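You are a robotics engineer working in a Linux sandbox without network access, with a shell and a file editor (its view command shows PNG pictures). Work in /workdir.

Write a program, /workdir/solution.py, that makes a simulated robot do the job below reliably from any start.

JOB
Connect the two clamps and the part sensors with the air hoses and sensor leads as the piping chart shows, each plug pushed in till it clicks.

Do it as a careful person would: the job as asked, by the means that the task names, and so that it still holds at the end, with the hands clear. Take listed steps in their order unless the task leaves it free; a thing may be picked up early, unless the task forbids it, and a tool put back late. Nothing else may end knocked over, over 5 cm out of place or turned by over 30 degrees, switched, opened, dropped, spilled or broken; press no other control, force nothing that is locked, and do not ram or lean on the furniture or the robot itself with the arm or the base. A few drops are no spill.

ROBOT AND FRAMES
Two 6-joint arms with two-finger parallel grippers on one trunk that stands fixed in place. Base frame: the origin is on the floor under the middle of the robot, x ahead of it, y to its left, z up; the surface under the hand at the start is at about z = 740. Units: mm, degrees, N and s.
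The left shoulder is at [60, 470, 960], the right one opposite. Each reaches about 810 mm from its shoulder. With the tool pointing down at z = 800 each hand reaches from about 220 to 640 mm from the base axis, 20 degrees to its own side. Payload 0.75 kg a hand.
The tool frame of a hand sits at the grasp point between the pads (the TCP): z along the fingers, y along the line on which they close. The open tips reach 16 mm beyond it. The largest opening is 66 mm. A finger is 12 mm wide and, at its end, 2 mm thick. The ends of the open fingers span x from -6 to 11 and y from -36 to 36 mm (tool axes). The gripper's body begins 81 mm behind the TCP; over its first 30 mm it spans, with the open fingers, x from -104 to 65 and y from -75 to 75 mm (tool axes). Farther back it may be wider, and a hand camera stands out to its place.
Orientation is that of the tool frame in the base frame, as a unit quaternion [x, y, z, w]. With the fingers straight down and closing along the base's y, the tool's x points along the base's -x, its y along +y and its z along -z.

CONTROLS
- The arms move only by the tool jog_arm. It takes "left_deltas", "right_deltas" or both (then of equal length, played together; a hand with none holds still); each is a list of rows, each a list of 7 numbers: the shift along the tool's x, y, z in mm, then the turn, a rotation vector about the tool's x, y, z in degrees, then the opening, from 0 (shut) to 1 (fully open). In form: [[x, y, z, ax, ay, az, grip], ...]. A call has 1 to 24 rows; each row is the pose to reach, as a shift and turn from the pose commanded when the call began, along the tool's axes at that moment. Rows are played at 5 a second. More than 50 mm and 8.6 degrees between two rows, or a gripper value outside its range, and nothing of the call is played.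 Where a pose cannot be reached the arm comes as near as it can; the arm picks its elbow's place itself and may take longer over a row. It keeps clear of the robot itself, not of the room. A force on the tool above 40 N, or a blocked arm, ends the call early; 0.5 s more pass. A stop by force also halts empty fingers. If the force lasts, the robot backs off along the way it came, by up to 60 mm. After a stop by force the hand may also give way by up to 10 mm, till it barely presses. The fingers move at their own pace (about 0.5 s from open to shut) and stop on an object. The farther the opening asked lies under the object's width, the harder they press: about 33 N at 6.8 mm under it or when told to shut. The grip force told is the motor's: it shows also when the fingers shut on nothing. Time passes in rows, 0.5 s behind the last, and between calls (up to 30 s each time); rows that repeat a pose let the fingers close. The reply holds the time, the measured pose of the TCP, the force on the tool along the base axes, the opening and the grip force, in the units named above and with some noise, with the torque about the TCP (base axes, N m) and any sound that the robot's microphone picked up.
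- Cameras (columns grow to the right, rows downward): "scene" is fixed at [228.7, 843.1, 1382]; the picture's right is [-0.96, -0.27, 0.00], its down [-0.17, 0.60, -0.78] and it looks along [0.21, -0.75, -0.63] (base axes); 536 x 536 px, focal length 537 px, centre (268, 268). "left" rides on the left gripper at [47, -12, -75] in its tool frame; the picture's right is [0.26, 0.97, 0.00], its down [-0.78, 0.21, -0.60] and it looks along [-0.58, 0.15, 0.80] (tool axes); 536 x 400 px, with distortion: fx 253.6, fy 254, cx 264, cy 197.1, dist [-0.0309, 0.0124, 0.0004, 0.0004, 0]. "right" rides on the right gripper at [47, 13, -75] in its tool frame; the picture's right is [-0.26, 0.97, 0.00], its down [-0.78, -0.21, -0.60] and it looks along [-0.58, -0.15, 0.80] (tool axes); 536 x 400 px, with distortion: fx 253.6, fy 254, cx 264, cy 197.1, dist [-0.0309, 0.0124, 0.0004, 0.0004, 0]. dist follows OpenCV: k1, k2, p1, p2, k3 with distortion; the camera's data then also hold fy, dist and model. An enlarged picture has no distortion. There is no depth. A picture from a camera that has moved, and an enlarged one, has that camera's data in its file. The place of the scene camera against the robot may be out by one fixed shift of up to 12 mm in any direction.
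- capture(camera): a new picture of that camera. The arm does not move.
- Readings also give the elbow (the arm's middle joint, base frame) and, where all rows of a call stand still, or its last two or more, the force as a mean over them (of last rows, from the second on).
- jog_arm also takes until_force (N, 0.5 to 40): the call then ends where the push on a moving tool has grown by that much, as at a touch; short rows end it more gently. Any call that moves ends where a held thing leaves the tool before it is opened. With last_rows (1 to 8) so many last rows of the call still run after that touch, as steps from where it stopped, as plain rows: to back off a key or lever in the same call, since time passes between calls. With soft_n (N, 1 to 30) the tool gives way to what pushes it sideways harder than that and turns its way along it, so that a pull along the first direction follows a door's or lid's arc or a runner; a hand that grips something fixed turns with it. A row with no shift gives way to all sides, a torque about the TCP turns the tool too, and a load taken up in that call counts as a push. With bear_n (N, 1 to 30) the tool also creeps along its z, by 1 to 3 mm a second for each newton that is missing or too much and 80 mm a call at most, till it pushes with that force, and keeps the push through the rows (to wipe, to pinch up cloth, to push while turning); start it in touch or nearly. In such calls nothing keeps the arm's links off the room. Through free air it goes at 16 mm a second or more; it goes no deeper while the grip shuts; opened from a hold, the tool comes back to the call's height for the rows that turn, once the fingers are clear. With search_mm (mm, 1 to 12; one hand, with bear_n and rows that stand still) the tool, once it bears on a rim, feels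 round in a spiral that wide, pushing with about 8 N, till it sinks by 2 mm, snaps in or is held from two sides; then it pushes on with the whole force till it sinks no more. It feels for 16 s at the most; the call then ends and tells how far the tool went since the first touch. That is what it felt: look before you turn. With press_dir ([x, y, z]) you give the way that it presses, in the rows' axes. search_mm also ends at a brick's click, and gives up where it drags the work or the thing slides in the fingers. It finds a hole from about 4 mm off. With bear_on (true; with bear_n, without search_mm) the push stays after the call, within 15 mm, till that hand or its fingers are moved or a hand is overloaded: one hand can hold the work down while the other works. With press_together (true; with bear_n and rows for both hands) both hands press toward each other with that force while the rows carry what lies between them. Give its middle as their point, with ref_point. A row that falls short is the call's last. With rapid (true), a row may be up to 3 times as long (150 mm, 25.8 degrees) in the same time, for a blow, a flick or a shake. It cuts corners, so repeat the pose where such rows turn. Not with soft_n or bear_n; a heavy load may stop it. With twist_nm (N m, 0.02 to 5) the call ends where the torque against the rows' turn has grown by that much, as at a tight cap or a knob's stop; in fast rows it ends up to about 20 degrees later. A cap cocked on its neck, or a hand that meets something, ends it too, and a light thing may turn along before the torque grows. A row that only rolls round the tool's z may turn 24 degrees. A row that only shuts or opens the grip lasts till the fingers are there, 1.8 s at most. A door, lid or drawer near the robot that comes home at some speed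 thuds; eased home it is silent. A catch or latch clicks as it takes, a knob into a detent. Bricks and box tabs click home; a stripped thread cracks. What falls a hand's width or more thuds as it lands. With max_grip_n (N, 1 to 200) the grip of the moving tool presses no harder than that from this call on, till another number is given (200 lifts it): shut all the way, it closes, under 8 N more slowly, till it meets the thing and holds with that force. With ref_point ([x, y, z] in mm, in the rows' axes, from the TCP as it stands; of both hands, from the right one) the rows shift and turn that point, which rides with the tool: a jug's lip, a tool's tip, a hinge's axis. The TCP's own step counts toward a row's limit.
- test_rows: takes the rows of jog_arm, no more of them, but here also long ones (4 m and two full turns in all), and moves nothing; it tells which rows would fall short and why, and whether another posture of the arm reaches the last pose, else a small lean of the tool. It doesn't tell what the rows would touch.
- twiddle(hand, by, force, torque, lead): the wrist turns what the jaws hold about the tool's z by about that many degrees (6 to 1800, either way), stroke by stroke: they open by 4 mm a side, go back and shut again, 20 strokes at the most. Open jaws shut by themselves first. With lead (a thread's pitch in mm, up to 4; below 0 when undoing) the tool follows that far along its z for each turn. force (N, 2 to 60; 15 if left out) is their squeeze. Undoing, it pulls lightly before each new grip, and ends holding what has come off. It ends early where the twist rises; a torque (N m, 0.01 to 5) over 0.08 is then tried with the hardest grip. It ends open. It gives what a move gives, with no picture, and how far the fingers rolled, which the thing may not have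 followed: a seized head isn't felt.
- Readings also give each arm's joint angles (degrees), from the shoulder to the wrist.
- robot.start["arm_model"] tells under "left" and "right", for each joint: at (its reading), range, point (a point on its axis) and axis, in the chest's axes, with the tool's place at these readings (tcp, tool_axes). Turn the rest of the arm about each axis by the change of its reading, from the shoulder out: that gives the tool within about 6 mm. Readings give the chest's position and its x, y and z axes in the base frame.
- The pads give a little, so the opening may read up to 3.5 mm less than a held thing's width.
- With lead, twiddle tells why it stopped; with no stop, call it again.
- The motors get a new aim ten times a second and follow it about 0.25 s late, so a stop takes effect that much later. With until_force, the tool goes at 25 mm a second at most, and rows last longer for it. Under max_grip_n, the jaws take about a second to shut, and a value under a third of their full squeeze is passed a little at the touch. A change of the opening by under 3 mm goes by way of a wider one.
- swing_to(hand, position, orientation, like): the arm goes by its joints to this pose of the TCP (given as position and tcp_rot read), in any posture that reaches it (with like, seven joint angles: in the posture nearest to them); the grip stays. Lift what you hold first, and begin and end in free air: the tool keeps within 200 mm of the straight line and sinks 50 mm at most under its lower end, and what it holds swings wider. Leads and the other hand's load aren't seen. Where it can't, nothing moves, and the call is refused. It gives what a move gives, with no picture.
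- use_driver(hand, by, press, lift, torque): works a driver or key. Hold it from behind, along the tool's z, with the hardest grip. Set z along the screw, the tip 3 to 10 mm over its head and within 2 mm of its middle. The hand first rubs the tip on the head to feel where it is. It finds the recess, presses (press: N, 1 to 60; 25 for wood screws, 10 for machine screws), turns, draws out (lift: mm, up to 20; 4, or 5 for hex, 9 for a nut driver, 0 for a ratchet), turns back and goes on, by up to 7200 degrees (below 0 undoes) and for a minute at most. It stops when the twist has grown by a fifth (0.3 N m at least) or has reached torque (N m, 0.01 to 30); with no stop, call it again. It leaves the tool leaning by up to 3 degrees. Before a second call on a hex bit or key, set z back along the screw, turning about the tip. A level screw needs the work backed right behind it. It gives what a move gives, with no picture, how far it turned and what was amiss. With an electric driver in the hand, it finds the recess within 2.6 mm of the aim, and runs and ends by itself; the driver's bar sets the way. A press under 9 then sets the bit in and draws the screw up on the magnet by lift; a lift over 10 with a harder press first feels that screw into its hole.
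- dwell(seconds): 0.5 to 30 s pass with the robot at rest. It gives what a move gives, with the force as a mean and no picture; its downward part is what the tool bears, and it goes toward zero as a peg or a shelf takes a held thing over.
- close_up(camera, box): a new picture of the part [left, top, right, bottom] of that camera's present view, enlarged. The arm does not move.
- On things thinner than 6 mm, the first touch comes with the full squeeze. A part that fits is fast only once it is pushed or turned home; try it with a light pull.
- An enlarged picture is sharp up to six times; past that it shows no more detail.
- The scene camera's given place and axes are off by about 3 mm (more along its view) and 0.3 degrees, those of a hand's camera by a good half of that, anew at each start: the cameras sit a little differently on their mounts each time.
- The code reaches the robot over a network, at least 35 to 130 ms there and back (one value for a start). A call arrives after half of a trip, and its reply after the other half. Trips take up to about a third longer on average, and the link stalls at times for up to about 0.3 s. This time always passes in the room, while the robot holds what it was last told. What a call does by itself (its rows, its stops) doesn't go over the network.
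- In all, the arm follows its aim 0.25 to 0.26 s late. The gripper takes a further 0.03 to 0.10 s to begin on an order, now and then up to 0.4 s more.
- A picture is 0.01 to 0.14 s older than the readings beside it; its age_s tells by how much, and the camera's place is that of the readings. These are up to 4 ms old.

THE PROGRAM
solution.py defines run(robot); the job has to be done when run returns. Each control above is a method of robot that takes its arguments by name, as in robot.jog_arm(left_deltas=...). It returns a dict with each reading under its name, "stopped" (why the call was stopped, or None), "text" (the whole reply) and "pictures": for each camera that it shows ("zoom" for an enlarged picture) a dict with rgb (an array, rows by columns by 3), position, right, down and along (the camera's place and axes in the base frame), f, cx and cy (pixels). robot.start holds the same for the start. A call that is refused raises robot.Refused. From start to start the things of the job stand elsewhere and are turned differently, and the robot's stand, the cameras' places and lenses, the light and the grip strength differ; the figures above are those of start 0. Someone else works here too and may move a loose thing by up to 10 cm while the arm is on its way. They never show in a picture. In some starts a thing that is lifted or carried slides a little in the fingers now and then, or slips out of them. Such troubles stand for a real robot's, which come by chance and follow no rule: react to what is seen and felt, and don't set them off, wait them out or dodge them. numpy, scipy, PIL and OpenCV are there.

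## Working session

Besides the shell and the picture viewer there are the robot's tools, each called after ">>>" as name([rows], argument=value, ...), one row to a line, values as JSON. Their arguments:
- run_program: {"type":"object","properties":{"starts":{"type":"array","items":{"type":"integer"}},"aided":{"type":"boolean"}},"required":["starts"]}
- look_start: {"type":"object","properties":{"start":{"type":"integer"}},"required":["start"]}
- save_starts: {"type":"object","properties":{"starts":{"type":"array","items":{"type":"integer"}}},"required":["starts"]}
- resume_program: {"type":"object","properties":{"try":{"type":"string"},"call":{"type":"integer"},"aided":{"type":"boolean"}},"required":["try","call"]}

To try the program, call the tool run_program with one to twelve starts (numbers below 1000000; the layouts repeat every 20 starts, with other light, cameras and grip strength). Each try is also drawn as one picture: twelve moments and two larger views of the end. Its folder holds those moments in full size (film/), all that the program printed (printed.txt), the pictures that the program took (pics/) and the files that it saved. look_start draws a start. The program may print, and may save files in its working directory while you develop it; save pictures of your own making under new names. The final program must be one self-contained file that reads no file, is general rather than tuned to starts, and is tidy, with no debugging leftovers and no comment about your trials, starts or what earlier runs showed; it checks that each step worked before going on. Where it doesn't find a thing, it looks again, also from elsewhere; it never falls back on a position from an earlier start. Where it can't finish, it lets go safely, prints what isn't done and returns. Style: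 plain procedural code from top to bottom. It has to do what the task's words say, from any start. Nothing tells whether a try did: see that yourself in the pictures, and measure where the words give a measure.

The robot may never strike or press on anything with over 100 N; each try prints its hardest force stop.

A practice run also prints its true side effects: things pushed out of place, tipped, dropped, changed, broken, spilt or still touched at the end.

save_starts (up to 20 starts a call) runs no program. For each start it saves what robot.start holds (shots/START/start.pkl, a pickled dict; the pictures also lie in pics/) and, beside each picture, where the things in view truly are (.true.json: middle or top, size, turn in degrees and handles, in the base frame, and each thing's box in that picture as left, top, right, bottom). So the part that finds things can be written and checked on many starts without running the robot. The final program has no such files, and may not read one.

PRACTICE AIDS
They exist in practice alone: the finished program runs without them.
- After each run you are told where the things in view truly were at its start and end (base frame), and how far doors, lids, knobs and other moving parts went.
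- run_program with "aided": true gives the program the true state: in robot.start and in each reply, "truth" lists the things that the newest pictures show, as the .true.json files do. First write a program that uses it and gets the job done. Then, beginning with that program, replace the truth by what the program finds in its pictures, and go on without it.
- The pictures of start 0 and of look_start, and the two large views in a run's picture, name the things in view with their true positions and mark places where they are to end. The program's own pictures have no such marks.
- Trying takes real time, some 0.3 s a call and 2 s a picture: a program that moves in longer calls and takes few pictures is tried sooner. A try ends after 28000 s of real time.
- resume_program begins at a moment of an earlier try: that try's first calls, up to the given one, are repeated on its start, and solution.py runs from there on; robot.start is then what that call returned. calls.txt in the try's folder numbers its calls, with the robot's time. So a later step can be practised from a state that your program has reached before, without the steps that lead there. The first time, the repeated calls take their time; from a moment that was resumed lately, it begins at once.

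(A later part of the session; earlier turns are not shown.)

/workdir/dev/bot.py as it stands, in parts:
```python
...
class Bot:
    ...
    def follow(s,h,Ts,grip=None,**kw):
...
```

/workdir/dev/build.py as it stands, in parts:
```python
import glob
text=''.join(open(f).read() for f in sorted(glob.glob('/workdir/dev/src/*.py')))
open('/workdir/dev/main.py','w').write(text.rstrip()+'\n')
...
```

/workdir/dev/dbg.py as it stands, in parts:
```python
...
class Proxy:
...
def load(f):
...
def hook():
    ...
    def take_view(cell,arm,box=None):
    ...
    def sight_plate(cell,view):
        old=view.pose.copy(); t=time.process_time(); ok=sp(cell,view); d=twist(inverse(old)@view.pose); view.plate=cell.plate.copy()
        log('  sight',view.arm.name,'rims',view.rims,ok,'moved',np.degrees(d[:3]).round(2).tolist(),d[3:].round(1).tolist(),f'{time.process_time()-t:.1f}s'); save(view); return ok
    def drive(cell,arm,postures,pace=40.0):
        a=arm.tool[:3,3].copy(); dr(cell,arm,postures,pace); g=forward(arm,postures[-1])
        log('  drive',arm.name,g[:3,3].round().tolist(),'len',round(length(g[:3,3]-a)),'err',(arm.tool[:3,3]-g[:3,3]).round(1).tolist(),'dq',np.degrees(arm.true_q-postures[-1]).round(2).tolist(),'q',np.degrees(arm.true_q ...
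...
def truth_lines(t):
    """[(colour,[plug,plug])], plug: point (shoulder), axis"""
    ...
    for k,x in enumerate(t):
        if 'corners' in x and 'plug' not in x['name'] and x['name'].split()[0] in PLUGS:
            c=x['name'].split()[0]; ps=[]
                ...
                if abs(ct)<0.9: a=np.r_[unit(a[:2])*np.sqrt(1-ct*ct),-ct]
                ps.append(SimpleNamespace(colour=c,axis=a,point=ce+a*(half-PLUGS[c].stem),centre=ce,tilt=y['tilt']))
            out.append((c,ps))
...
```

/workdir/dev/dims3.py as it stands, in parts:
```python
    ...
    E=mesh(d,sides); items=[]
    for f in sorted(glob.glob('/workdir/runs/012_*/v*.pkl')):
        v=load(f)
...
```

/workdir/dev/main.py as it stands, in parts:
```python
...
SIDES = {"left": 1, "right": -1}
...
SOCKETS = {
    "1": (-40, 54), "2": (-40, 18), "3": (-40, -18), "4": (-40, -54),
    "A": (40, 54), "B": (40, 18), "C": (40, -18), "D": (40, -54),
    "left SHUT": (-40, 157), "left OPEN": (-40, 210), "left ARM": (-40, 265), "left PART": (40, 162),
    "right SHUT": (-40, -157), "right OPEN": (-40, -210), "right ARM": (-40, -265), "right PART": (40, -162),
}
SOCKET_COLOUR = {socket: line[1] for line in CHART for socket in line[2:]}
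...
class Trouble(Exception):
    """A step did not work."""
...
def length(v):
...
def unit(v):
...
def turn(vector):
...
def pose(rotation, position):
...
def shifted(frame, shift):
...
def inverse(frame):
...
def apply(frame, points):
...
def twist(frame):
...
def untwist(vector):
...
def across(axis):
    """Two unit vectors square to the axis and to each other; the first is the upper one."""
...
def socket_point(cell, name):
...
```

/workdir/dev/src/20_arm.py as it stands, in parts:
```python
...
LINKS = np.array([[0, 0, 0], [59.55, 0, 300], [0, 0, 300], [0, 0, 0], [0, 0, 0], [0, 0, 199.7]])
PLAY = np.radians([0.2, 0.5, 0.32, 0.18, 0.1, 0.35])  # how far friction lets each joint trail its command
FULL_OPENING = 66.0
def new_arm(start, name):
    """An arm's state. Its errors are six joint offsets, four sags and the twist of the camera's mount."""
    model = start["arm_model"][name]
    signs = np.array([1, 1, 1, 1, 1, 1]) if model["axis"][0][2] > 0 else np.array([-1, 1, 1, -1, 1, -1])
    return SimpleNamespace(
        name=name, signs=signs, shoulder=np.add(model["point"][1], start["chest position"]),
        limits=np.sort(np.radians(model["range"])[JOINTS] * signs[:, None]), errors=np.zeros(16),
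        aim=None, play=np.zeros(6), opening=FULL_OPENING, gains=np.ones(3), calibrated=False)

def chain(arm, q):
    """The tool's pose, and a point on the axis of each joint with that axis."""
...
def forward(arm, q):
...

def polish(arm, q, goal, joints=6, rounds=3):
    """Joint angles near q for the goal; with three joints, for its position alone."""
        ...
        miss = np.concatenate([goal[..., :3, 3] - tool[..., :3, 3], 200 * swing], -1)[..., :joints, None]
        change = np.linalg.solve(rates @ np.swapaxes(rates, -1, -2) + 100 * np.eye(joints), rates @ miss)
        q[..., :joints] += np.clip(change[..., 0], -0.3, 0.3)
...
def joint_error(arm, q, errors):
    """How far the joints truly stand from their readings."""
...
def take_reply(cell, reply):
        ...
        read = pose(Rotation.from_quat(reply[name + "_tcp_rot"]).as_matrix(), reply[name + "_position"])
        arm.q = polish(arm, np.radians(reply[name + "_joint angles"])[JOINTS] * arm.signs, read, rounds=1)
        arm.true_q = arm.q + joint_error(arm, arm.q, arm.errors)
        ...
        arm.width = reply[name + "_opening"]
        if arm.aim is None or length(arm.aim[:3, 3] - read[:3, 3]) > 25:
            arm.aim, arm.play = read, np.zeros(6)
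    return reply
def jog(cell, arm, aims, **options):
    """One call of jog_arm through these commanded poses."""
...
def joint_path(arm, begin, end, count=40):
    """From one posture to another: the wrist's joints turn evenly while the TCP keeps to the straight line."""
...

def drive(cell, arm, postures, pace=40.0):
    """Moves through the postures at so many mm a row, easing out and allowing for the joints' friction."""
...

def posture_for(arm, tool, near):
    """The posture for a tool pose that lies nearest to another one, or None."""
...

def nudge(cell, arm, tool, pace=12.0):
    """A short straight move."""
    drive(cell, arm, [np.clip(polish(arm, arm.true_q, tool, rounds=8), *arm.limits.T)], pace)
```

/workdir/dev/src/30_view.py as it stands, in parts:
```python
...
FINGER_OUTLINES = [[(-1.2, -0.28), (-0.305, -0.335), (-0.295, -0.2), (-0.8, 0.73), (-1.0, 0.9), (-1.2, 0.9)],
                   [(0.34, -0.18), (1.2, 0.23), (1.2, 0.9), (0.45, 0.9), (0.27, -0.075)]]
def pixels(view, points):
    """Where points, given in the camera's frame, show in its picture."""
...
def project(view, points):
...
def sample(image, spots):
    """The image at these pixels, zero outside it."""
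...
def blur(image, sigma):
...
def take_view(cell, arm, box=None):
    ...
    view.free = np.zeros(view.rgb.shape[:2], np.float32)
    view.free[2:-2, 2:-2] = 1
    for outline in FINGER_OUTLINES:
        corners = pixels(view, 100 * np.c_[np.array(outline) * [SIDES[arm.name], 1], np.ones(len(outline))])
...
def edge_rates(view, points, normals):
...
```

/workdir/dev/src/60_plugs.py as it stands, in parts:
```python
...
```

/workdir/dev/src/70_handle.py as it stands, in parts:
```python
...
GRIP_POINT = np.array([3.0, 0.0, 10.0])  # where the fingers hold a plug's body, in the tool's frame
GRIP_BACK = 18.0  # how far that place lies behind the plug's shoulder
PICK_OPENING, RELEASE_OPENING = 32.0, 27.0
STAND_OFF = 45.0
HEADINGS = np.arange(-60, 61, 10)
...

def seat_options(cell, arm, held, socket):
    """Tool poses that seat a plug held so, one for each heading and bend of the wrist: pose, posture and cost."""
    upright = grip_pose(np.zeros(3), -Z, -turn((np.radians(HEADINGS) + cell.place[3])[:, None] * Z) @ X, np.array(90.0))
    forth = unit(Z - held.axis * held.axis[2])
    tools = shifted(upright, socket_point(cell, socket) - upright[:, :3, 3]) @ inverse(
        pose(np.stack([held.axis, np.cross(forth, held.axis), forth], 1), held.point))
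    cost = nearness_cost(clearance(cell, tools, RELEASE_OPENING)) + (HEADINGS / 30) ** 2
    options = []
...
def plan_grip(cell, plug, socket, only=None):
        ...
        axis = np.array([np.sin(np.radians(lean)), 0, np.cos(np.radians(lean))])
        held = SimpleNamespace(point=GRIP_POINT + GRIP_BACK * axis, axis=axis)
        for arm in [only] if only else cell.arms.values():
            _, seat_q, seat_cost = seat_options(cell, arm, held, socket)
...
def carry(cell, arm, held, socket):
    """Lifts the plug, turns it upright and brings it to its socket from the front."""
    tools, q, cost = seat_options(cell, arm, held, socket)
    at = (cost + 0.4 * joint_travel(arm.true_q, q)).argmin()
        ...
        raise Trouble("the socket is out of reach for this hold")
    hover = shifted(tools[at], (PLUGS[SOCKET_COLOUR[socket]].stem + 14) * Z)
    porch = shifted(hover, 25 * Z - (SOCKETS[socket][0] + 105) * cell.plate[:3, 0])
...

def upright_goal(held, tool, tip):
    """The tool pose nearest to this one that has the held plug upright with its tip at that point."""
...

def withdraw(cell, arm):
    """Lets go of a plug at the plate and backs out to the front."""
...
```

View /workdir/tmp/a.png

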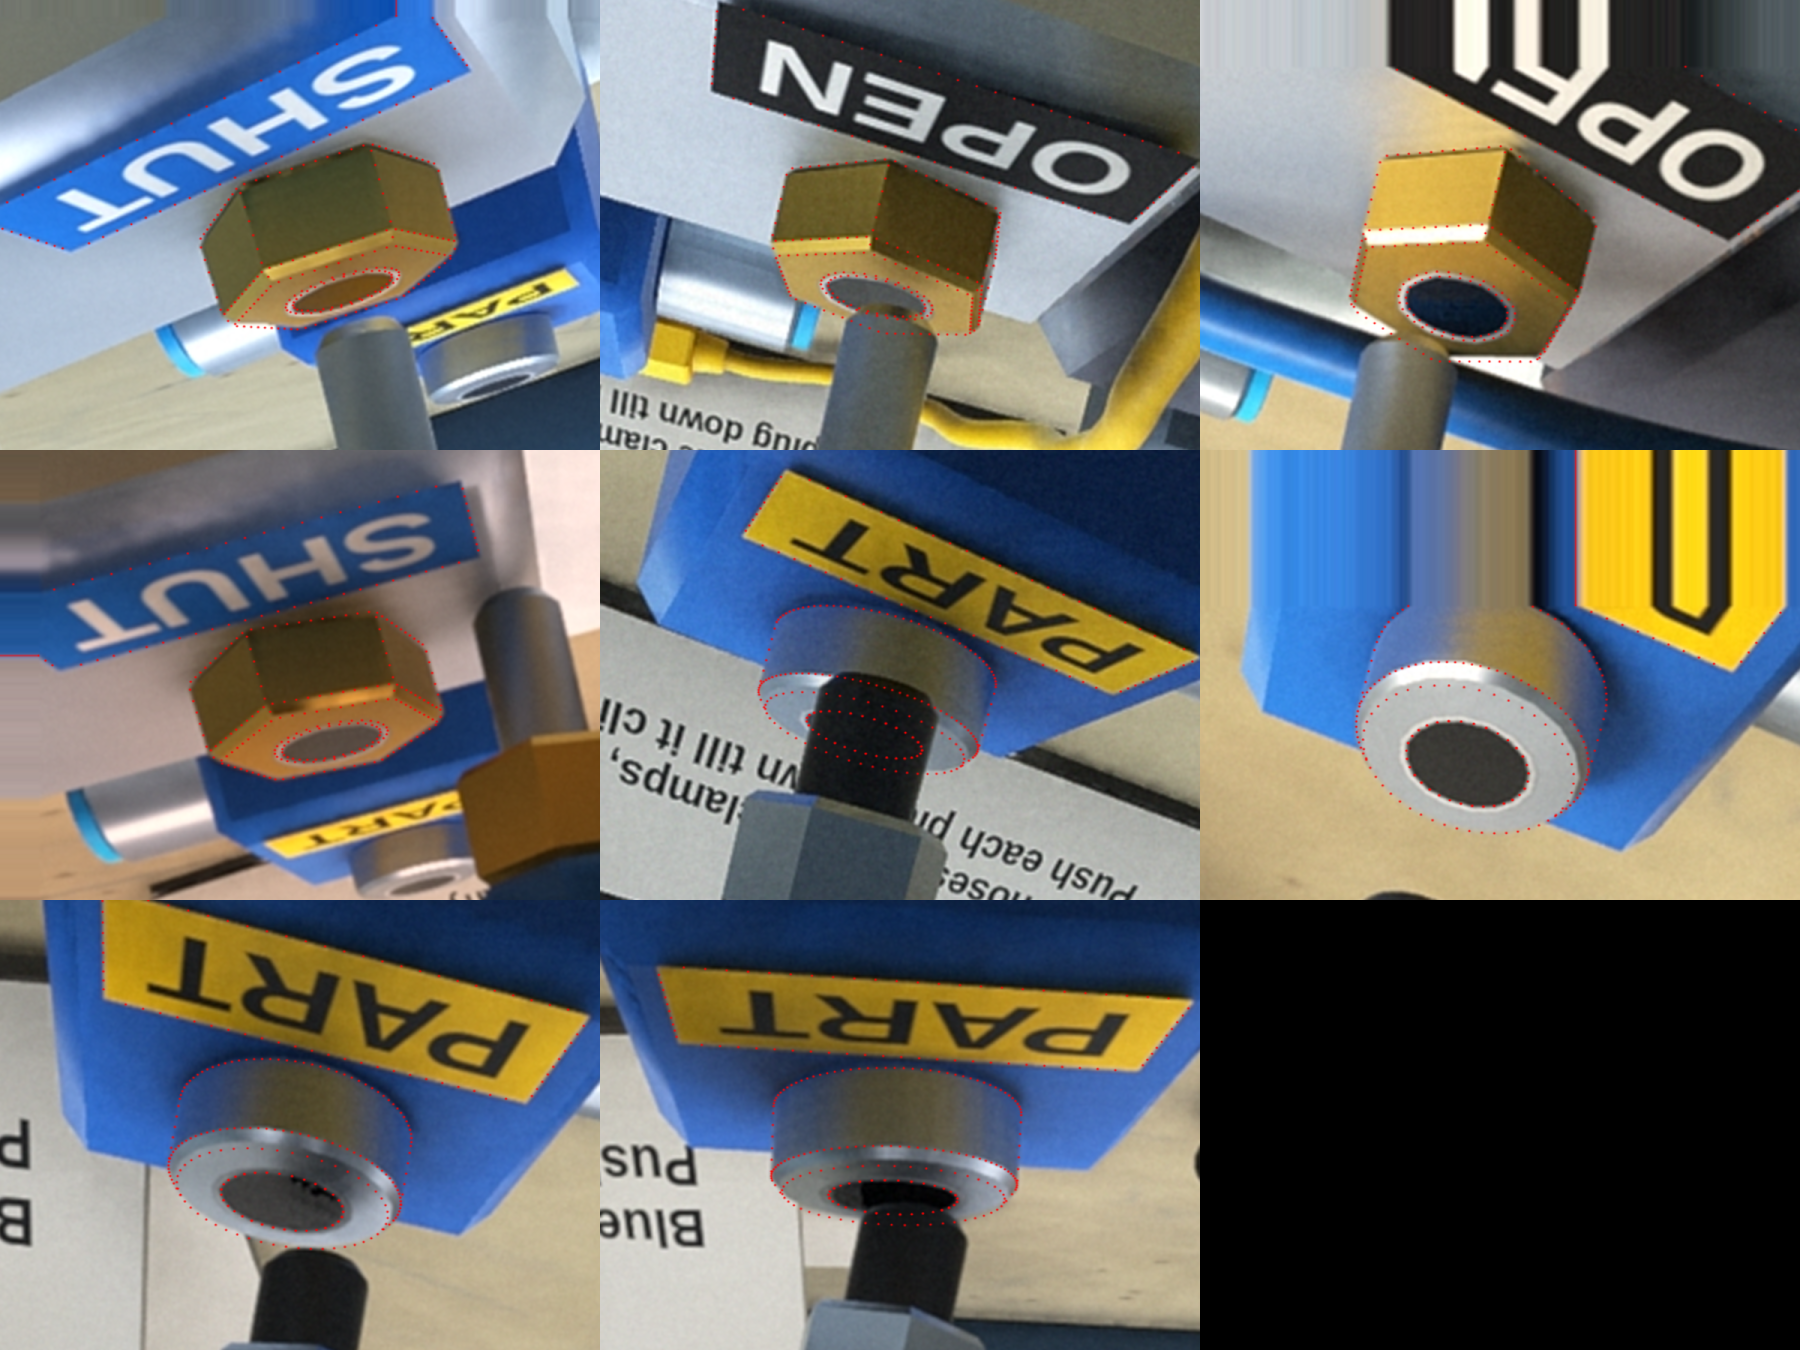

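```bash
cd /workdir; cat > dev/src/55_shapes.py <<'E'


# ---------------------------------------------------------------- plugs and sockets seen from near by

STEM = {"yellow": 10.0, "blue": 14.0, "black": 14.0}
NUT_END, BODY_END, BOOT_END = 10.0, 28.0, 36.0  # behind the plug's shoulder


def solid_edges(sides, rings, roll=0.0):
    """Edges of a round or six-sided part with these rings (height, radius), the top one first.

    A row holds a point on an edge, the edge's direction, the normals of its two faces, and 1 if it is sharp.
    """
    spokes = turn((roll + np.arange(sides + 1) * 2 * np.pi / sides)[:, None] * Z) @ X
    corners = np.array([spokes * radius + height * Z for height, radius in rings])
    flanks = unit(np.cross(np.diff(corners, axis=0)[:, 1:], np.diff(corners[1:], axis=1)))
    faces = [[Z] * sides, *flanks, [-Z] * sides]
    rows = []
    for ring, side in np.ndindex(len(rings), sides):
        edges = [(corners[ring, side + 1], faces[ring][side], 1)]
        if ring + 1 < len(rings):
            edges.append((corners[ring + 1, side], faces[ring + 1][side - 1], sides == 6))
        for end, face, sharp in edges:
            way = end - corners[ring, side]
            count = int(length(way) / (1.4 if sides == 6 else 0.7) + 0.3)
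            rows += [np.r_[corners[ring, side] + way * (k + 0.5) / count, unit(way), faces[ring + 1][side], face, sharp]
                     for k in range(count)]
    return np.array(rows)


def plug_edges(colour):
    """A plug's edges. Its frame has the origin at the shoulder and z towards the tip."""
    stem, (round_radius, radius) = STEM[colour], (4.9, 8.82) if colour == "yellow" else (4.0, 9.0)
    tip = solid_edges(40, [(stem, round_radius - 1.15), (stem - 1.2, round_radius), (0, round_radius)])
    grip = solid_edges(6, [(0, radius - 0.95), (-0.85, radius), (0.85 - NUT_END, radius), (-NUT_END, radius - 0.95),
                           (-0.85 - NUT_END, radius), (0.85 - BODY_END, radius), (-BODY_END, radius - 0.95)])
    boot = solid_edges(40, [(-BODY_END, 5.05), (-BOOT_END, 3.65)])
    return np.vstack([tip[tip[:, 2] > 2.5], grip, boot[boot[:, 2] < -BODY_END - 1.5]])


def socket_edges(name):
    """The edges of a socket's collar, hole and label, about the middle of its mouth."""
    lead = SOCKET_COLOUR[name] == "yellow"
    radius, half = 10.42 if lead else 10.5, 11 if len(name) == 1 else 17
    collar = solid_edges(48 if lead else 6, [(0, radius - 0.95), (-1, radius), (-7, radius)], np.radians(15))
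    marks = [(spoke * (5.4 if lead else 4.4), np.cross(Z, spoke)) for spoke in turn(np.arange(32)[:, None] * np.pi / 16 * Z) @ X]
    for sign in (-1, 1):
        marks += [((6 * sign - 18, half * share, -6.9), Y) for share in np.linspace(-0.92, 0.92, 20)]
        marks += [((6 * share - 18, half * sign, -6.9), X) for share in np.linspace(-0.85, 0.85, 14)]
    return np.vstack([collar, [np.r_[point, way, Z, Z, 1] for point, way in marks]])


PLUG_EDGES = {colour: plug_edges(colour) for colour in STEM}


def facing(edges, placed):
    """Those edges of a part, placed so in the camera's frame, that face the camera."""
    ways = inverse(placed)[:3, 3] - edges[:, :3]
    one, other = (ways * edges[:, 6:9]).sum(1) > 0, (ways * edges[:, 9:12]).sum(1) > 0
    return edges[np.where(edges[:, 12] > 0, one | other, one ^ other)]


def edge_spots(view, edges, placed):
    return edge_normals(view, apply(placed, edges[:, :3]), edges[:, 3:6] @ placed[:3, :3].T)


def track_part(view, image, edges, placed, spread, reaches=(8, 6, 4, 3, 2, 2)):
    """Fits a part's pose in the camera's frame to the picture's edges; gives it and the share of edges that fit."""
    first, prior = placed, np.diag(np.array(spread) ** -2.0)
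    for reach in reaches:
        shown = facing(edges, placed)
        spots, normals = edge_spots(view, shown, placed)
        offsets = np.arange(-reach - 2, reach + 3)
        profiles = sample(image, spots[:, None] + offsets[:, None] * normals[:, None])
        strength = length(profiles[:, 2:] - profiles[:, :-2]) / (profiles.mean((1, 2))[:, None] + 30)
        misses, found = best_peaks(strength, offsets[1:-1], reach, 0.07, 0.3)
        free = sample(view.free, spots) > 0.9
        pulls = edge_rates(view, apply(placed, shown[:, :3]), normals)[:, 3:] @ placed[:3, :3]
        rates = np.c_[np.cross(shown[:, :3], pulls), pulls]
        step, _ = robust_step(rates, misses, 0.3 * found * free, reach, prior, twist(inverse(first) @ placed))
        placed = placed @ untwist(step)
    fitting = found & free & (np.abs(misses - rates @ step) < 0.7)
    return placed, fitting.sum() / max(free.sum(), 0.6 * len(free))


def find_part(view, edges, guesses, span, spread, tries=6):
    """Seeks a part within so many mm of any of the guessed poses. Gives the fits (pose, share), the best first."""
    image, soft = blur(view.rgb, 0.7), blur(view.rgb, 2.0)
    slopes = [cv2.Sobel(soft, -1, *order, scale=0.5) / (soft.mean(2, keepdims=True) + 30) for order in ((1, 0), (0, 1))]
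    tensor = np.dstack([(a * b).sum(2) * view.free for a, b in ((slopes[0],) * 2, slopes, (slopes[1],) * 2)])
    starts = []
    for placed in inverse(view.pose) @ guesses:
        shown = facing(edges, placed)
        spots, normals = edge_spots(view, shown[::len(shown) // 100 + 1], placed)
        scale = view.focal[0] / max(placed[2, 3], 50)
        count = int(span * scale / 3)
        shifts = 3 * np.mgrid[-count:count + 1, -count:count + 1].reshape(2, -1).T
        values = sample(tensor, spots[:, None] + shifts)
        across_edge = (values * (normals[:, [0, 0, 1]] * normals[:, [0, 1, 1]] * [1, 2, 1])[:, None]).sum(2).clip(0)
        along_edge = (values[..., 0] + values[..., 2] - across_edge).clip(0)
        score = np.clip(np.sqrt(across_edge) - 2 * np.sqrt(along_edge), 0, 0.3).mean(0)
        for _ in range(2):
            at = score.argmax()
            starts.append((score[at], shifted(placed, np.r_[shifts[at] / scale, 0])))
            score = score * (length(shifts - shifts[at]) > 7)
    fits = [track_part(view, image, edges, start, spread) for _, start in sorted(starts, key=lambda s: -s[0])[:tries]]
    return [(view.pose @ placed, share) for placed, share in sorted(fits, key=lambda fit: -fit[1])]


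def plug_frame(point, axis):
    upper, _ = across(axis)
    return pose(np.stack([upper, np.cross(axis, upper), axis], -1), point)


def swung(frame, axes, angles):
    """A plug's pose turned about the middle of its body: by each combination of the angles about these axes."""
    middle = apply(frame, -GRIP_BACK * Z)
    turns = np.eye(3)
    for axis, degrees in zip(axes, angles):
        turns = (turn(np.radians(degrees)[:, None] * axis)[:, None] @ turns).reshape(-1, 3, 3)
    return pose(turns, middle - turns @ middle) @ frame


def cover(view, points):
    """Marks the part of the picture behind the hull of these points as hidden."""
    cv2.fillConvexPoly(view.free, cv2.convexHull(project(view, points).clip(-2000, 2000).round().astype(np.int32)), 0)


def see_held(view, held):
    """Measures anew how the plug sits in the fingers; tells whether it shows there."""
    arm, edges, spread = view.arm, PLUG_EDGES[held.colour], (0.15, 0.15, 0.2, 3, 3, 3)
    frame = arm.tool @ held.frame
    placed, share = track_part(view, blur(view.rgb, 0.7), edges, inverse(view.pose) @ frame, spread, (4, 3, 2, 2))
    fits = [(view.pose @ placed, share)]
    if share < max(0.9 * held.share, 0.5) or length(fits[0][0][:3, 3] - frame[:3, 3]) > 0.8:
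        guesses = swung(frame, (frame[:3, 2], arm.tool[:3, 1]), ((-20, 0, 20), np.arange(-32, 33, 8)))
        fits += find_part(view, edges, guesses, 7, spread, 8)
    frame, held.share = max(fits, key=lambda fit: fit[1])
    if held.share > 0.3:
        held.frame = inverse(arm.tool) @ frame
    return held.share > 0.3


def see_socket(cell, view, name, guess, span, held):
    """Where the socket's mouth is, going by the arm's readings, or None if it does not show."""
    frame = view.arm.tool @ held.frame
    edges = PLUG_EDGES[held.colour][:, :3]
    for part in (edges[edges[:, 2] > 0], edges[edges[:, 2] <= 0]):
        cover(view, apply(frame, part * (1.15, 1.15, 1.04)))
    guesses = pose(cell.plate[:3, :3], guess + np.array([[-0.5], [0], [0.5]]) * span * unit(guess - view.pose[:3, 3]))
    found, view.share = find_part(view, socket_edges(name), guesses, span, (0.008, 0.008, 0.008, 3, 3, 3))[0]
    return found[:3, 3] if view.share > 0.35 else None
E
echo > dev/src/60_plugs.py
python3 - <<'E'
import re
p='/workdir/dev/src/20_arm.py'; s=open(p).read()
s=s.replace('''PLAY = np.radians([0.2, 0.5, 0.32, 0.18, 0.1, 0.35])  # how far friction lets each joint trail its command''',
'''PLAY = np.radians([0.24, 0.55, 0.38, 0.2, 0.15, 0.3])  # about how far friction lets each joint trail its command''')
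s=s.replace('''    """An arm's state. Its errors are six joint offsets, four sags and the twist of the camera's mount."""''',
'''    """An arm's state. Its errors are six joint offsets, four sags and the twist of the camera's mount.

    Its lags are how far each joint's command must lie from its reading to turn it back, and to turn it on.
    """''')
s=s.replace("aim=None, play=np.zeros(6), opening","aim=None, lags=np.array([-PLAY, PLAY]), sides=np.zeros(6), opening")
s=s.replace("def polish(arm, q, goal, joints=6, rounds=3):","def polish(arm, q, goal, joints=6, rounds=3, damping=100):").replace("+ 100 * np.eye(joints)","+ damping * np.eye(joints)")
s=s.replace("* arm.signs, read, rounds=1)","* arm.signs, read, 6, 1, 2e4)")
s=s.replace("arm.aim, arm.play = read, np.zeros(6)","arm.aim, arm.lags = read, arm.lags - arm.lags.mean(0)")
s=s.replace("length(arm.aim[:3, 3] - read[:3, 3]) > 25","length(arm.aim[:3, 3] - read[:3, 3]) > 60")
a=s.index("def drive("); b=s.index("def posture_for")
s=s[:a]+'''def follow(cell, arm, wanted, gain, free):
    """Plays rows that bring the joints' readings to those wanted; a move through free air teaches their lags."""
    middle, half = arm.lags.mean(0), (arm.lags[1] - arm.lags[0]) / 2
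    sides = np.clip((polish(arm, arm.q, arm.aim, rounds=6) - arm.q - middle) / half, -1, 1)
    begin, orders = arm.q, []
    for change, q in zip(np.diff(np.vstack([begin, wanted]), axis=0), wanted):
        sides = np.clip(sides + gain * change / half, -1, 1)
        orders.append(q + middle + sides * half)
    aims = [arm.aim]
    for aim in forward(arm, np.array(orders)):
        step = twist(inverse(aims[-1]) @ aim)
        parts = int(max(length(step[3:]) / 49, np.degrees(length(step[:3])) / 8.4)) + 1
        aims += list(aims[-1] @ untwist(step * np.arange(1, parts + 1)[:, None] / parts))
    for first in range(1, len(aims), 24):
        reply = jog(cell, arm, np.array(aims[first:first + 24]))
        if reply["stopped"]:
            raise Trouble(f"the {arm.name} arm was stopped: {reply['stopped']}")
    turned = (np.abs(sides) == 1) & (np.abs(wanted - begin).max(0) > 0)
    if free:
        miss = np.clip(wanted[-1] - arm.q, -0.02, 0.02) * turned
        widen = miss * (sides == -arm.sides) * (np.abs(wanted - begin).max() < 0.1) / 2
        half = np.clip(half + sides * widen, 0.4 * PLAY, 2 * PLAY)
        middle = np.clip(middle + miss - widen, -0.05, 0.05)
        arm.lags = np.array([middle - half, middle + half])
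    arm.sides = np.where(turned, sides, arm.sides)


def drive(cell, arm, postures, pace=40.0, free=True):
    """Moves through the postures at so many mm a row, easing out at the end."""
    stops = [arm.true_q] + list(postures)
    path = np.vstack([stops[0]] + [joint_path(arm, a, b) for a, b in zip(stops, stops[1:])])
    steps = twist(inverse(forward(arm, path[:-1])) @ forward(arm, path[1:]))
    cost = np.maximum.reduce([length(steps[:, 3:]) / pace, np.degrees(length(steps[:, :3])) / 7,
                              np.degrees(np.abs(np.diff(path, axis=0))).max(1) / 14])
    done = np.r_[0, np.cumsum(cost + 1e-9)]
    brake = min(done[-1], 0.6)
    marks = np.r_[np.linspace(0, done[-1] - brake, int(np.ceil(done[-1] - brake)) + 1)[1:],
                  done[-1] - brake * np.array([0.45, 0.15, 0])]
    wanted = np.stack([np.interp(marks, done, joint) for joint in path.T], 1)
    follow(cell, arm, wanted - joint_error(arm, wanted, arm.errors), 6, free)


'''+s[b:]
s=s.replace('''def nudge(cell, arm, tool, pace=12.0):''','''def nudge(cell, arm, tool, pace=12.0, free=True):''').replace("*arm.limits.T)], pace)","*arm.limits.T)], pace, free)")
open(p,'w').write(s)

p='/workdir/dev/src/30_view.py'; s=open(p).read()
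s=s.replace('''    view.free[2:-2, 2:-2] = 1
    for outline in FINGER_OUTLINES:''','''    view.free[4:-4, 4:-4] = 1
    for outline in FINGER_OUTLINES if arm.width > FULL_OPENING - 5 else []:''')
open(p,'w').write(s)

p='/workdir/dev/src/70_handle.py'; s=open(p).read()
s=s.replace('''    forth = unit(Z - held.axis * held.axis[2])
    tools = shifted(upright, socket_point(cell, socket) - upright[:, :3, 3]) @ inverse(
        pose(np.stack([held.axis, np.cross(forth, held.axis), forth], 1), held.point))
''','''    tools = shifted(upright, socket_point(cell, socket) - upright[:, :3, 3]) @ inverse(
        pose(np.stack([axis, np.cross(forth, axis), forth], 1), point))
''').replace('''def seat_options(cell, arm, held, socket):
    """Tool poses that seat a plug held so, one for each heading and bend of the wrist: pose, posture and cost."""
''','''def seat_options(cell, arm, point, axis, socket):
    """Tool poses that seat a plug held so, one for each heading and bend of the wrist: pose, posture and cost."""
    forth = unit(Z - axis * axis[2])
''').replace('''        held = SimpleNamespace(point=GRIP_POINT + GRIP_BACK * axis, axis=axis)
''','').replace("seat_options(cell, arm, held, socket)\n            for","seat_options(cell, arm, GRIP_POINT + GRIP_BACK * axis, axis, socket)\n            for")
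s=s.replace("tools, q, cost = seat_options(cell, arm, held, socket)","tools, q, cost = seat_options(cell, arm, held.frame[:3, 3], held.frame[:3, 2], socket)")
s=s.replace("(PLUGS[SOCKET_COLOUR[socket]].stem + 14) * Z","(STEM[held.colour] + HOVER) * Z").replace("STAND_OFF = 45.0","STAND_OFF, HOVER = 45.0, 13.0")
s=s.replace("GRIP_BACK = 18.0","GRIP_BACK = 17.0")
a=s.index("def upright_goal"); b=s.index("def withdraw")
s=s[:a]+'''def tip_of(arm, held):
    return apply(arm.tool @ held.frame, STEM[held.colour] * Z)


def inch(cell, arm, held, target, rows=1, free=True):
    """Brings the plug's tip to the target, upright. Turning a joint back is inexact, so it is avoided if that will do."""
    _, points, axes = chain(arm, arm.true_q)
    tip, axis = tip_of(arm, held), (arm.tool @ held.frame)[:3, 2]
    sweeps = np.cross(axes, tip - points)
    weights = np.array([1, 1, 0.5, 18, 18, 4])
    rates, miss = np.c_[sweeps, axes] * weights, np.r_[target - tip, np.cross(axis, -Z)] * weights
    offers = []
    for used in np.ndindex((2,) * 6):
        active = rates * np.array(used)[:, None]
        change = np.linalg.solve(active @ active.T + 30 * np.eye(6), active @ miss)
        doubt = length(sweeps) * used * np.where(change * arm.sides > 0, 0.0004, 0.0015)
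        offers.append((((miss - change @ rates) ** 2).sum() + (doubt ** 2).sum(), change))
    change = min(offers, key=lambda offer: offer[0])[1]
    follow(cell, arm, arm.q + np.linspace(0, 1, rows + 1)[1:, None] * change, 100, free)


def upright(arm, held, target):
    """The tool pose nearest to the present one that has the plug upright with its tip at the target."""
    axis = (arm.tool @ held.frame)[:3, 2]
    rotation = turn(unit(np.cross(axis, -Z)) * np.arccos(np.clip(-axis[2], -1, 1))) @ arm.tool[:3, :3]
    return pose(rotation, target - rotation @ apply(held.frame, STEM[held.colour] * Z))


def socket_view(cell, arm):
    middle = 264 + SIDES[arm.name] * 8
    return take_view(cell, arm, [middle - 120, 0, middle + 120, 177])


'''+s[b:]
open(p,'w').write(s)
p='/workdir/dev/dbg.py'; s=open(p).read()
s=s.replace("x['name'].split()[0] in PLUGS","x['name'].split()[0] in STEM").replace("PLUGS[c].stem","STEM[c]")
s=s.replace("def drive(cell,arm,postures,pace=40.0):","def drive(cell,arm,postures,pace=40.0,free=True):").replace("dr(cell,arm,postures,pace)","dr(cell,arm,postures,pace,free)")
open(p,'w').write(s)
E
cat dev/build.py; python3 dev/build.py
cat > tmp/t3.py <<'E'
import sys,glob; sys.path.insert(0,'/workdir/dev'); sys.path.insert(0,'/workdir/tmp')
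from dbg import *
from mont import mont
def draw(im,view,E,W,col):
    P=inverse(view.pose)@W
    for s in pixels(view,apply(P,facing(E,P)[:,:3])): cv2.circle(im,tuple((s*16).round().astype(int).tolist()),10,col,-1,cv2.LINE_AA,4)
ims=[]
for f in sorted(glob.glob('/workdir/runs/012_*/v*.pkl')):
    v=load(f); tag=v.tag.split()
    if len(tag)<2 or tag[0]=='after': continue
    c=tag[1]; v.arm.tool=v.tool; im=v.rgb[:,:,::-1].astype(np.uint8).copy(); t=time.process_time()
    ps=[p for cc,l in truth_lines(v.truth) if cc==c for p in l]
    p=min(ps,key=lambda p:length(p.point-apply(v.tool,GRIP_POINT)),default=None)
    if tag[0]=='pre':
        F=plug_frame(p.point,p.axis); ray=unit(p.point-v.pose[:3,3])
        W,s=find_part(v,PLUG_EDGES[c],swung(F,(p.axis,ray),((0,20,40),(-10,-5,0,5,10))),12,(0.2,0.2,0.2,5,5,5))[0]
        held=SimpleNamespace(colour=c,frame=None,share=1); pre=W
        print(f[-20:],v.tag,round(s,2),f'{time.process_time()-t:.1f}s'); continue
    v.free[:]=0; v.free[4:-4,4:-4]=1
    if tag[0]=='held':
        a=np.array([np.sin(1.0),0,np.cos(1.0)]); held.frame=plug_frame(GRIP_POINT+18*a,a)
    ok=see_held(v,held); a=held.frame[:3,2]; draw(im,v,PLUG_EDGES[c],v.tool@held.frame,(0,0,255))
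    tip=tip_of(v.arm,held); out=''
    if tag[0]!='held':
        cell=SimpleNamespace(plate=v.plate); name=min(SOCKETS,key=lambda n:length(socket_point(cell,n)-tip))
        m=see_socket(cell,v,name,socket_point(cell,name),7,held); out=f'socket {v.share:.2f}'
        if m is not None: out+=f' {m-socket_point(cell,name)} tip {tip-m}'; draw(im,v,socket_edges(name),pose(v.plate[:3,:3],m),(0,255,0))
    print(f[-20:],v.tag,f'{held.share:.2f}',apply(held.frame,STEM[c]*Z),np.degrees([np.arctan2(a[0],a[2]),a[1]]),out,f'{time.process_time()-t:.1f}s')
    cv2.putText(im,f[-16:-4],(3,380),0,0.7,(0,0,255),2); ims.append(im[:,80:460])
mont(ims[::3],'/workdir/tmp/a.png',8,240)
E
timeout 550 python3 tmp/t3.py | cut -c6-
```

```text
import glob
text=''.join(open(f).read() for f in sorted(glob.glob('/workdir/dev/src/*.py')))
open('/workdir/dev/main.py','w').write(text.rstrip()+'\n')
print(len(text.splitlines()),'lines')
992 lines
start0/v013.pkl pre yellow 0.8 0.2s
start0/v014.pkl held yellow 0.82 [26.4  0.4 25.7] [56.1  0.5]  0.2s
start0/v015.pkl hover yellow 0.75 [26.4  0.1 25.4] [56.6 -0.2] socket 0.61 [-0.4 -1.1 -0.2] tip [-3.1  4.8 21.1] 0.1s
start0/v016.pkl low yellow 0.76 [26.2  0.3 25.9] [56.8 -0.1] socket 0.59 [-0.1 -1.  -0.2] tip [-5.3  1.   1.2] 0.1s
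start0/v017.pkl in yellow 0.83 [28.1  0.3 20. ] [67.9  0.3] socket 0.63 [ 0.7 -1.1 -0.8] tip [-13.2  -3.2   0.1] 0.2s
start0/v018.pkl hover yellow 0.82 [28.3  0.2 19.9] [67.8  0.3] socket 0.59 [ 0.2 -1.3 -0.7] tip [-14.   -1.5   0.3] 0.1s
start0/v019.pkl low yellow 0.79 [28.1  0.7 19.8] [68.   0.3] socket 0.57 [-0.3 -1.1 -0.3] tip [-6.7  1.8  1.8] 0.1s
start0/v020.pkl in yellow 0.75 [29.1  0.3  8.9] [89.2  0.6] socket 0.48 [ 1.1 -0.8 -0.6] tip [-25.1 -13.3  -5.8] 0.2s
start0/v021.pkl hover yellow 0.79 [29.   0.5  8.4] [89.7  0.5] socket 0.66 [-0.2 -1.5  0.2] tip [-25.3 -10.9   3. ] 0.1s
start0/v022.pkl low yellow 0.71 [29.7  0.4  8.8] [89.7  0.4] socket 0.17 0.2s
start0/v023.pkl in yellow 0.65 [29.4 -0.2  8.7] [90.  -0.7] socket 0.32 0.1s
start0/v032.pkl pre blue 0.73 0.1s
start0/v035.pkl pre blue 0.79 0.2s
start0/v036.pkl held blue 0.77 [34.4  0.4 25. ] [69.8  0.3]  0.2s
start0/v037.pkl hover blue 0.76 [34.2  0.3 25. ] [69.8  0.4] socket 0.50 [ 1.5 -0.4 -0.8] tip [-4.1 -2.6 15.4] 0.1s
start0/v038.pkl low blue 0.72 [34.5  0.7 24.2] [70.1  0.5] socket 0.72 [ 0.4  0.2 -0.3] tip [-5.6  3.3  3.3] 0.2s
start0/v039.pkl in blue 0.77 [34.5  0.8 23.5] [70.8  0.2] socket 0.76 [ 0.6  0.5 -0.5] tip [-2.5  8.8 -0.2] 0.1s
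start0/v040.pkl hover blue 0.77 [34.5  0.6 23.4] [71.   0.3] socket 0.74 [ 0.1 -0.  -0.3] tip [-5.   7.   0.1] 0.1s
start0/v041.pkl low blue 0.76 [34.7  1.1 23.3] [71.   0.4] socket 0.68 [ 0.4  0.2 -0.5] tip [-6.2  4.   4.3] 0.1s
start0/v042.pkl in blue 0.65 [33.8  0.7 24.1] [70.   0.6] socket 0.66 [ 0.1  0.4 -0.6] tip [-0.6 10.5 -0.3] 0.2s
start0/v043.pkl hover blue 0.63 [33.7  0.7 23.5] [70.   0.5] socket 0.68 [-0.4  0.1 -0.1] tip [-2.5 10.1  0.7] 0.1s
start0/v044.pkl low blue 0.75 [33.6  0.5 23.4] [69.6  0.2] socket 0.72 [-0.2  0.  -0.4] tip [-5.8  2.2  4.4] 0.1s
start0/v045.pkl in blue 0.58 [32.1  0.9 26.7] [64.5  0.3] socket 0.70 [ 0.4  0.1 -0.7] tip [ 0.6  0.1 -7.3] 0.2s
start0/v048.pkl pre black 0.72 0.2s
start0/v049.pkl held black 0.80 [26.3 -0.6 26.8] [55.9 -1.1]  0.2s
start0/v050.pkl hover black 0.78 [25.6  0.6 27.1] [56.  -1.2] socket 0.61 [ 0.1 -0.  -0.3] tip [-1.7  2.4 17.9] 0.2s
start0/v051.pkl low black 0.79 [25.8 -0.4 27.5] [56.4 -1.1] socket 0.70 [-0.  -0.3 -0.5] tip [-6.2  0.7  2.5] 0.2s
start0/v052.pkl in black 0.66 [25.9  0.4 24.2] [60.2  0. ] socket 0.82 [ 0.2 -0.2 -0.6] tip [-19.1   1.7  -7.2] 0.2s
start0/v053.pkl hover black 0.64 [25.7  0.6 24.2] [59.8  0.2] socket 0.83 [-0.2  0.  -0.2] tip [-19.8   2.3   4.5] 0.1s
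start0/v054.pkl low black 0.68 [26.   0.2 24.5] [59.9  0.2] socket 0.73 [-0.3 -0.1 -0.4] tip [-4.9  1.5  2.8] 0.1s
start0/v055.pkl in black 0.49 [25.7  0.5 24.4] [59.6  0.4] socket 0.75 [ 0.3 -0.2 -0.5] tip [  0.3   0.1 -13.8] 0.2s
start0/v060.pkl pre black 0.68 0.2s
start0/v061.pkl held black 0.72 [32.8  0.5 26.7] [57.   0.2]  0.2s
start0/v062.pkl hover black 0.73 [34.6  0.2 25.7] [58.6  0.3] socket 0.71 [-0.6  0.   0.1] tip [-4.8  2.6  7.8] 0.2s
tart10/v013.pkl pre yellow 0.78 0.2s
tart10/v014.pkl held yellow 0.81 [29.6  0.4 24.6] [56.1  0.9]  0.2s
tart10/v015.pkl hover yellow 0.75 [29.4 -0.5 23.7] [58.6 -0.2] socket 0.59 [-1.5  0.6 -1.2] tip [-9.2 -2.4 18.8] 0.3s
tart10/v016.pkl low yellow 0.71 [29.8 -0.5 23.7] [58.6 -0.1] socket 0.60 [-1.9  0.6 -1.6] tip [-8.  -5.3  3.4] 0.1s
tart10/v017.pkl in yellow 0.67 [32.3 -0.5  5.7] [85.4 -0.3] socket 0.51 [-1.6  0.8 -1.6] tip [-17.3  -5.2  -5.7] 0.3s
tart10/v018.pkl hover yellow 0.67 [32.6 -0.2  6. ] [84.7  0. ] socket 0.60 [-1.7  0.7 -1.8] tip [-19.3  -4.    2.1] 0.1s
tart10/v019.pkl low yellow 0.65 [32.2 -0.3  5.6] [85.6  0.1] socket 0.15 0.3s
tart10/v020.pkl in yellow 0.61 [32.1 -0.4  5.5] [86.1 -0.1] socket 0.08 0.1s
tart10/v021.pkl hover yellow 0.67 [32.2 -0.3  6. ] [85.5  0. ] socket 0.11 0.1s
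tart10/v022.pkl low yellow 0.65 [32.2 -0.3  5.6] [85.5 -0.1] socket 0.69 [ 1.3  2.2 -3.4] tip [-16.3 -19.7   6.1] 0.1s
tart10/v023.pkl in yellow 0.68 [32.3 -0.2  5.6] [85.5 -0.2] socket 0.28 0.1s
tart10/v028.pkl pre yellow 0.69 0.2s
tart10/v029.pkl held yellow 0.78 [32.1 -2.3 29.3] [59.5 -3.6]  0.2s
tart10/v034.pkl pre blue 0.77 0.2s
tart10/v035.pkl held blue 0.86 [32.5 -0.4 22.5] [62.  -0.4]  0.2s
tart10/v036.pkl hover blue 0.76 [32.3 -0.5 22.3] [62.3 -0.4] socket 0.26 0.2s
tart10/v037.pkl low blue 0.75 [32.4 -0.5 22.4] [62.6 -0.5] socket 0.76 [-1.9  1.9 -3.2] tip [-6.8 -3.6  5.4] 0.1s
tart10/v038.pkl in blue 0.75 [34.9  0.3 12.7] [78.4  0.5] socket 0.63 [-1.8  2.  -3.3] tip [-19.7  -9.7  -6.7] 0.2s
tart10/v039.pkl hover blue 0.78 [35.  -0.2 12.6] [78.5  0.3] socket 0.82 [-1.8  1.8 -3.5] tip [-20.6  -9.4   3.3] 0.1s
tart10/v040.pkl low blue 0.77 [34.9  0.1 12.7] [78.5  0.4] socket 0.37 [-1.6  2.2 -4.5] tip [-6.3 -4.6  5. ] 0.1s
tart10/v041.pkl in blue 0.79 [34.6  0.   9.9] [83.3  0.3] socket 0.45 [ 5.2  4.3 -3.8] tip [-19.3 -10.1  -7.5] 0.2s
tart10/v042.pkl hover blue 0.76 [34.4 -0.1 10.1] [83.3  0.2] socket 0.50 [-0.8  2.1 -4.3] tip [-14.3  -6.8   3.5] 0.1s
tart10/v043.pkl low blue 0.76 [34.7 -0.3 10. ] [83.4  0.2] socket 0.42 [-0.9  2.3 -4.3] tip [-5.9 -2.9  5.9] 0.1s
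tart10/v044.pkl in blue 0.65 [32.6 -0.1 -3.2] [105.3   0.2] socket 0.45 [ 3.2 -5.8 -2.7] tip [-25.5   1.2  -8. ] 0.2s
tart10/v047.pkl pre blue 0.68 0.2s
tart10/v048.pkl held blue 0.23 [29.9  0.  27.3] [57.3  0. ]  0.2s
tart10/v051.pkl pre black 0.74 0.2s
tart10/v052.pkl held black 0.81 [31.5 -0.1 26.1] [55.9 -0.1]  0.2s
tart10/v053.pkl hover black 0.74 [31.4 -0.2 25.9] [56.4 -0.2] socket 0.19 0.1s
tart10/v054.pkl low black 0.73 [31.4 -0.2 26.1] [56.5 -0.1] socket 0.70 [-2.   1.7 -3. ] tip [-5.3 -2.1  4.5] 0.1s
tart10/v055.pkl in black 0.66 [31.5 -0.1 26.1] [57.3  0.1] socket 0.80 [-1.6  1.8 -3.4] tip [-0.2  0.  -8.3] 0.1s
tart10/v056.pkl hover black 0.77 [31.5 -0.4 26.2] [56.7 -0.4] socket 0.68 [-1.9  1.7 -3.2] tip [0.1 0.9 0.9] 0.1s
tart10/v057.pkl low black 0.75 [31.4 -0.4 26.2] [56.7 -0.4] socket 0.70 [-2.4  1.5 -2.8] tip [-4.6 -4.5  7.3] 0.1s
tart10/v058.pkl in black 0.80 [33.9  0.3 17.5] [71.   0.3] socket 0.74 [-2.   1.7 -2.8] tip [-10.3  -3.8   0.4] 0.2s
tart10/v059.pkl hover black 0.77 [34.  -0.1 17.7] [70.9  0.2] socket 0.76 [-2.2  1.4 -2.6] tip [-14.5   1.5  -1.4] 0.1s
tart10/v060.pkl low black 0.85 [34.5 -0.1 17.7] [71.   0.3] socket 0.71 [-1.5  2.  -3.7] tip [-7.3 -2.7  4. ] 0.1s
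tart10/v061.pkl in black 0.63 [34.9 -0.1  5.2] [91.7  0.5] socket 0.37 [ 0.9  5.5 -4.2] tip [-24.9 -16.4  -6. ] 0.2s
start5/v013.pkl pre yellow 0.6 0.2s
start5/v014.pkl held yellow 0.62 [18.3 -0.3 28.2] [50.5 -1. ]  0.2s
start5/v015.pkl hover yellow 0.64 [18.2  0.8 28.5] [50.8 -1.4] socket 0.60 [-1.1 -1.  -0.1] tip [-0.8  0.7 20.8] 0.2s
start5/v016.pkl low yellow 0.67 [18.4  0.4 28.6] [50.8 -1.4] socket 0.57 [-1.1 -1.4 -0.3] tip [2.3 4.3 4.1] 0.1s
start5/v017.pkl in yellow 0.61 [18.8  1.1 27.3] [55.3 -0.3] socket 0.56 [-1.  -1.6 -0.5] tip [ 5.6  3.5 -0.4] 0.2s
start5/v018.pkl hover yellow 0.62 [19.   1.6 26.4] [54.6  0.4] socket 0.57 [-1.2 -1.2 -0.3] tip [ 4.5 10.1 -0.1] 0.2s
start5/v019.pkl low yellow 0.65 [19.6  1.1 27.1] [55.2 -0. ] socket 0.00 0.2s
start5/v020.pkl in yellow 0.65 [19.3  1.  26.9] [55.4 -0. ] socket 0.00 0.1s
start5/v021.pkl hover yellow 0.66 [19.8  1.2 27.4] [55.4  0.1] socket 0.00 0.3s
start5/v022.pkl low yellow 0.71 [19.2  1.2 26.9] [55.3  0.3] socket 0.59 [-0.9 -1.8 -0.2] tip [5.1 2.5 0.5] 0.2s
start5/v023.pkl in yellow 0.55 [20.5  1.1 25. ] [60.9  0.4] socket 0.52 [-1.1 -1.7 -0.1] tip [-0.2  0.2 -5.1] 0.2s
start5/v028.pkl pre yellow 0.82 0.2s
start5/v029.pkl held yellow 0.80 [31.3  1.1 16.7] [68.4  0.2]  0.1s
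start5/v030.pkl hover yellow 0.80 [30.7  1.  16.8] [69.   0.5] socket 0.34 0.2s
start5/v031.pkl low yellow 0.78 [30.7  1.2 17.1] [69.   0.1] socket 0.73 [ 0.2 -0.4  0.6] tip [-106.6  -26.2  142.1] 0.1s
start5/v032.pkl in yellow 0.77 [31.2  1.1 17.4] [68.8  0.1] socket 0.76 [ 0.1 -1.   0.9] tip [-107.8   23.6   63. ] 0.2s
start5/v033.pkl hover yellow 0.79 [31.9  1.1 17.6] [68.8  0.2] socket 0.80 [-0.3 -0.2  0.2] tip [-108.9   25.5   71.3] 0.2s
start5/v034.pkl low yellow 0.80 [30.8  1.1 17.1] [68.9  0.3] socket 0.50 [-2.1 -0.8 -1. ] tip [3.6 5.3 4.9] 0.2s
start5/v035.pkl in yellow 0.68 [30.8  1.2 14.6] [72.7  0.3] socket 0.56 [-2.3 -1.  -0.8] tip [-0.6  0.  -6.3] 0.2s
start5/v036.pkl hover yellow 0.56 [30.1  1.1 18.6] [64.  0.] socket 0.57 [-2.5 -0.8 -1.1] tip [2.  1.1 5.1] 0.2s
start5/v037.pkl low yellow 0.81 [30.7  0.6 16.8] [68.5 -0.6] socket 0.80 [-0.1 -0.5 -0.3] tip [-114.2   -3.6   95.9] 0.2s
start5/v038.pkl in yellow 0.74 [30.5  0.9 17.1] [68.6 -0.3] socket 0.12 0.0s
start5/v043.pkl pre blue 0.82 0.1s
start5/v046.pkl pre blue 0.77 0.1s
start5/v047.pkl held blue 0.78 [30.9 -1.1 30.2] [56.2 -0.9]  0.1s
start5/v048.pkl hover blue 0.74 [31.9  3.4 28.6] [56.9  0.1] socket 0.73 [-0.1  0.  -0.2] tip [-6.6  9.7 12.5] 0.1s
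start5/v049.pkl low blue 0.71 [31.7  0.3 29.3] [56.9 -0.1] socket 0.68 [ 0.9 -0.5 -0.5] tip [4.1 4.5 4.7] 0.1s
start5/v050.pkl in blue 0.71 [32.1  2.3 27.1] [57.2 -0.7] socket 0.72 [ 0.7 -0.4 -0.5] tip [-0.6 18.8 -7.1] 0.1s
start5/v051.pkl hover blue 0.69 [30.8  0.9 27.1] [57.4 -0.5] socket 0.75 [ 0.2 -0.  -0.4] tip [-3.9 17.9  0.3] 0.2s
start5/v052.pkl low blue 0.65 [30.6  0.4 27.7] [57.5 -0.5] socket 0.68 [ 1.1 -0.3 -0.5] tip [1.5 4.2 3.8] 0.2s
start5/v053.pkl in blue 0.51 [31.2  0.2 26.8] [59.4 -0.1] socket 0.75 [ 0.9 -0.6 -0.4] tip [  0.5   0.2 -13.7] 0.1s
start5/v058.pkl pre blue 0.74 0.1s
start5/v059.pkl held blue 0.83 [26.7  1.3 26.4] [54.3  1.4]  0.1s
start5/v060.pkl hover blue 0.75 [27.1  0.9 24.7] [54.4  1. ] socket 0.68 [-0.5  0.2  0.2] tip [-1.2  0.7 15.2] 0.2s
start5/v061.pkl low blue 0.64 [28.4 -0.2 25.3] [53.  -0.5] socket 0.00 0.2s
start5/v062.pkl in blue 0.66 [28.  -0.  25.3] [52.3 -0.3] socket 0.00 0.1s
start5/v063.pkl hover blue 0.71 [28.1 -0.1 25.4] [52.  -0.2] socket 0.00 0.1s
start5/v066.pkl pre black 0.75 0.2s
start5/v067.pkl held black 0.83 [25.   0.6 24. ] [55.7 -0.3]  0.2s
start5/v068.pkl hover black 0.79 [23.4  0.9 25. ] [55.3 -0.6] socket 0.65 [-0.7 -0.3  0.3] tip [-1.6 -2.8 22.7] 0.2s
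start5/v069.pkl low black 0.76 [24.8  1.  24.7] [55.8 -0.4] socket 0.65 [-1.1 -0.6 -0.1] tip [2.4 8.7 2.9] 0.3s
start5/v070.pkl in black 0.69 [27.3  0.6 13. ] [79.9 -0.9] socket 0.78 [-0.8 -0.8 -0.2] tip [-10.2   6.5   0.8] 0.3s
start5/v071.pkl hover black 0.75 [26.7  1.2 13.8] [79.9 -0.9] socket 0.68 [ 0.1  0.1 -0.3] tip [-11.   23.1   0.1] 0.3s
start5/v072.pkl low black 0.67 [26.8  0.8 13.2] [80.7 -0.9] socket 0.74 [-0.2 -1.4  0.8] tip [0.3 9.5 2.5] 0.3s
start5/v073.pkl in black 0.57 [24.5  1.4  6. ] [95.3  0.1] socket 0.37 [ 2.9 -1.7  1. ] tip [-4.1  9.2 -0.4] 0.2s
start5/v074.pkl hover black 0.59 [24.4  1.3  6.2] [94.9  0.2] socket 0.47 [ 2.2 -1.   1.7] tip [-10.9  10.3  -1.3] 0.1s
start5/v075.pkl low black 0.64 [24.1  1.2  6.4] [94.9  0.3] socket 0.00 0.2s
start5/v076.pkl in black 0.61 [24.2  1.   6.4] [95.1  0.3] socket 0.00 0.1s
```

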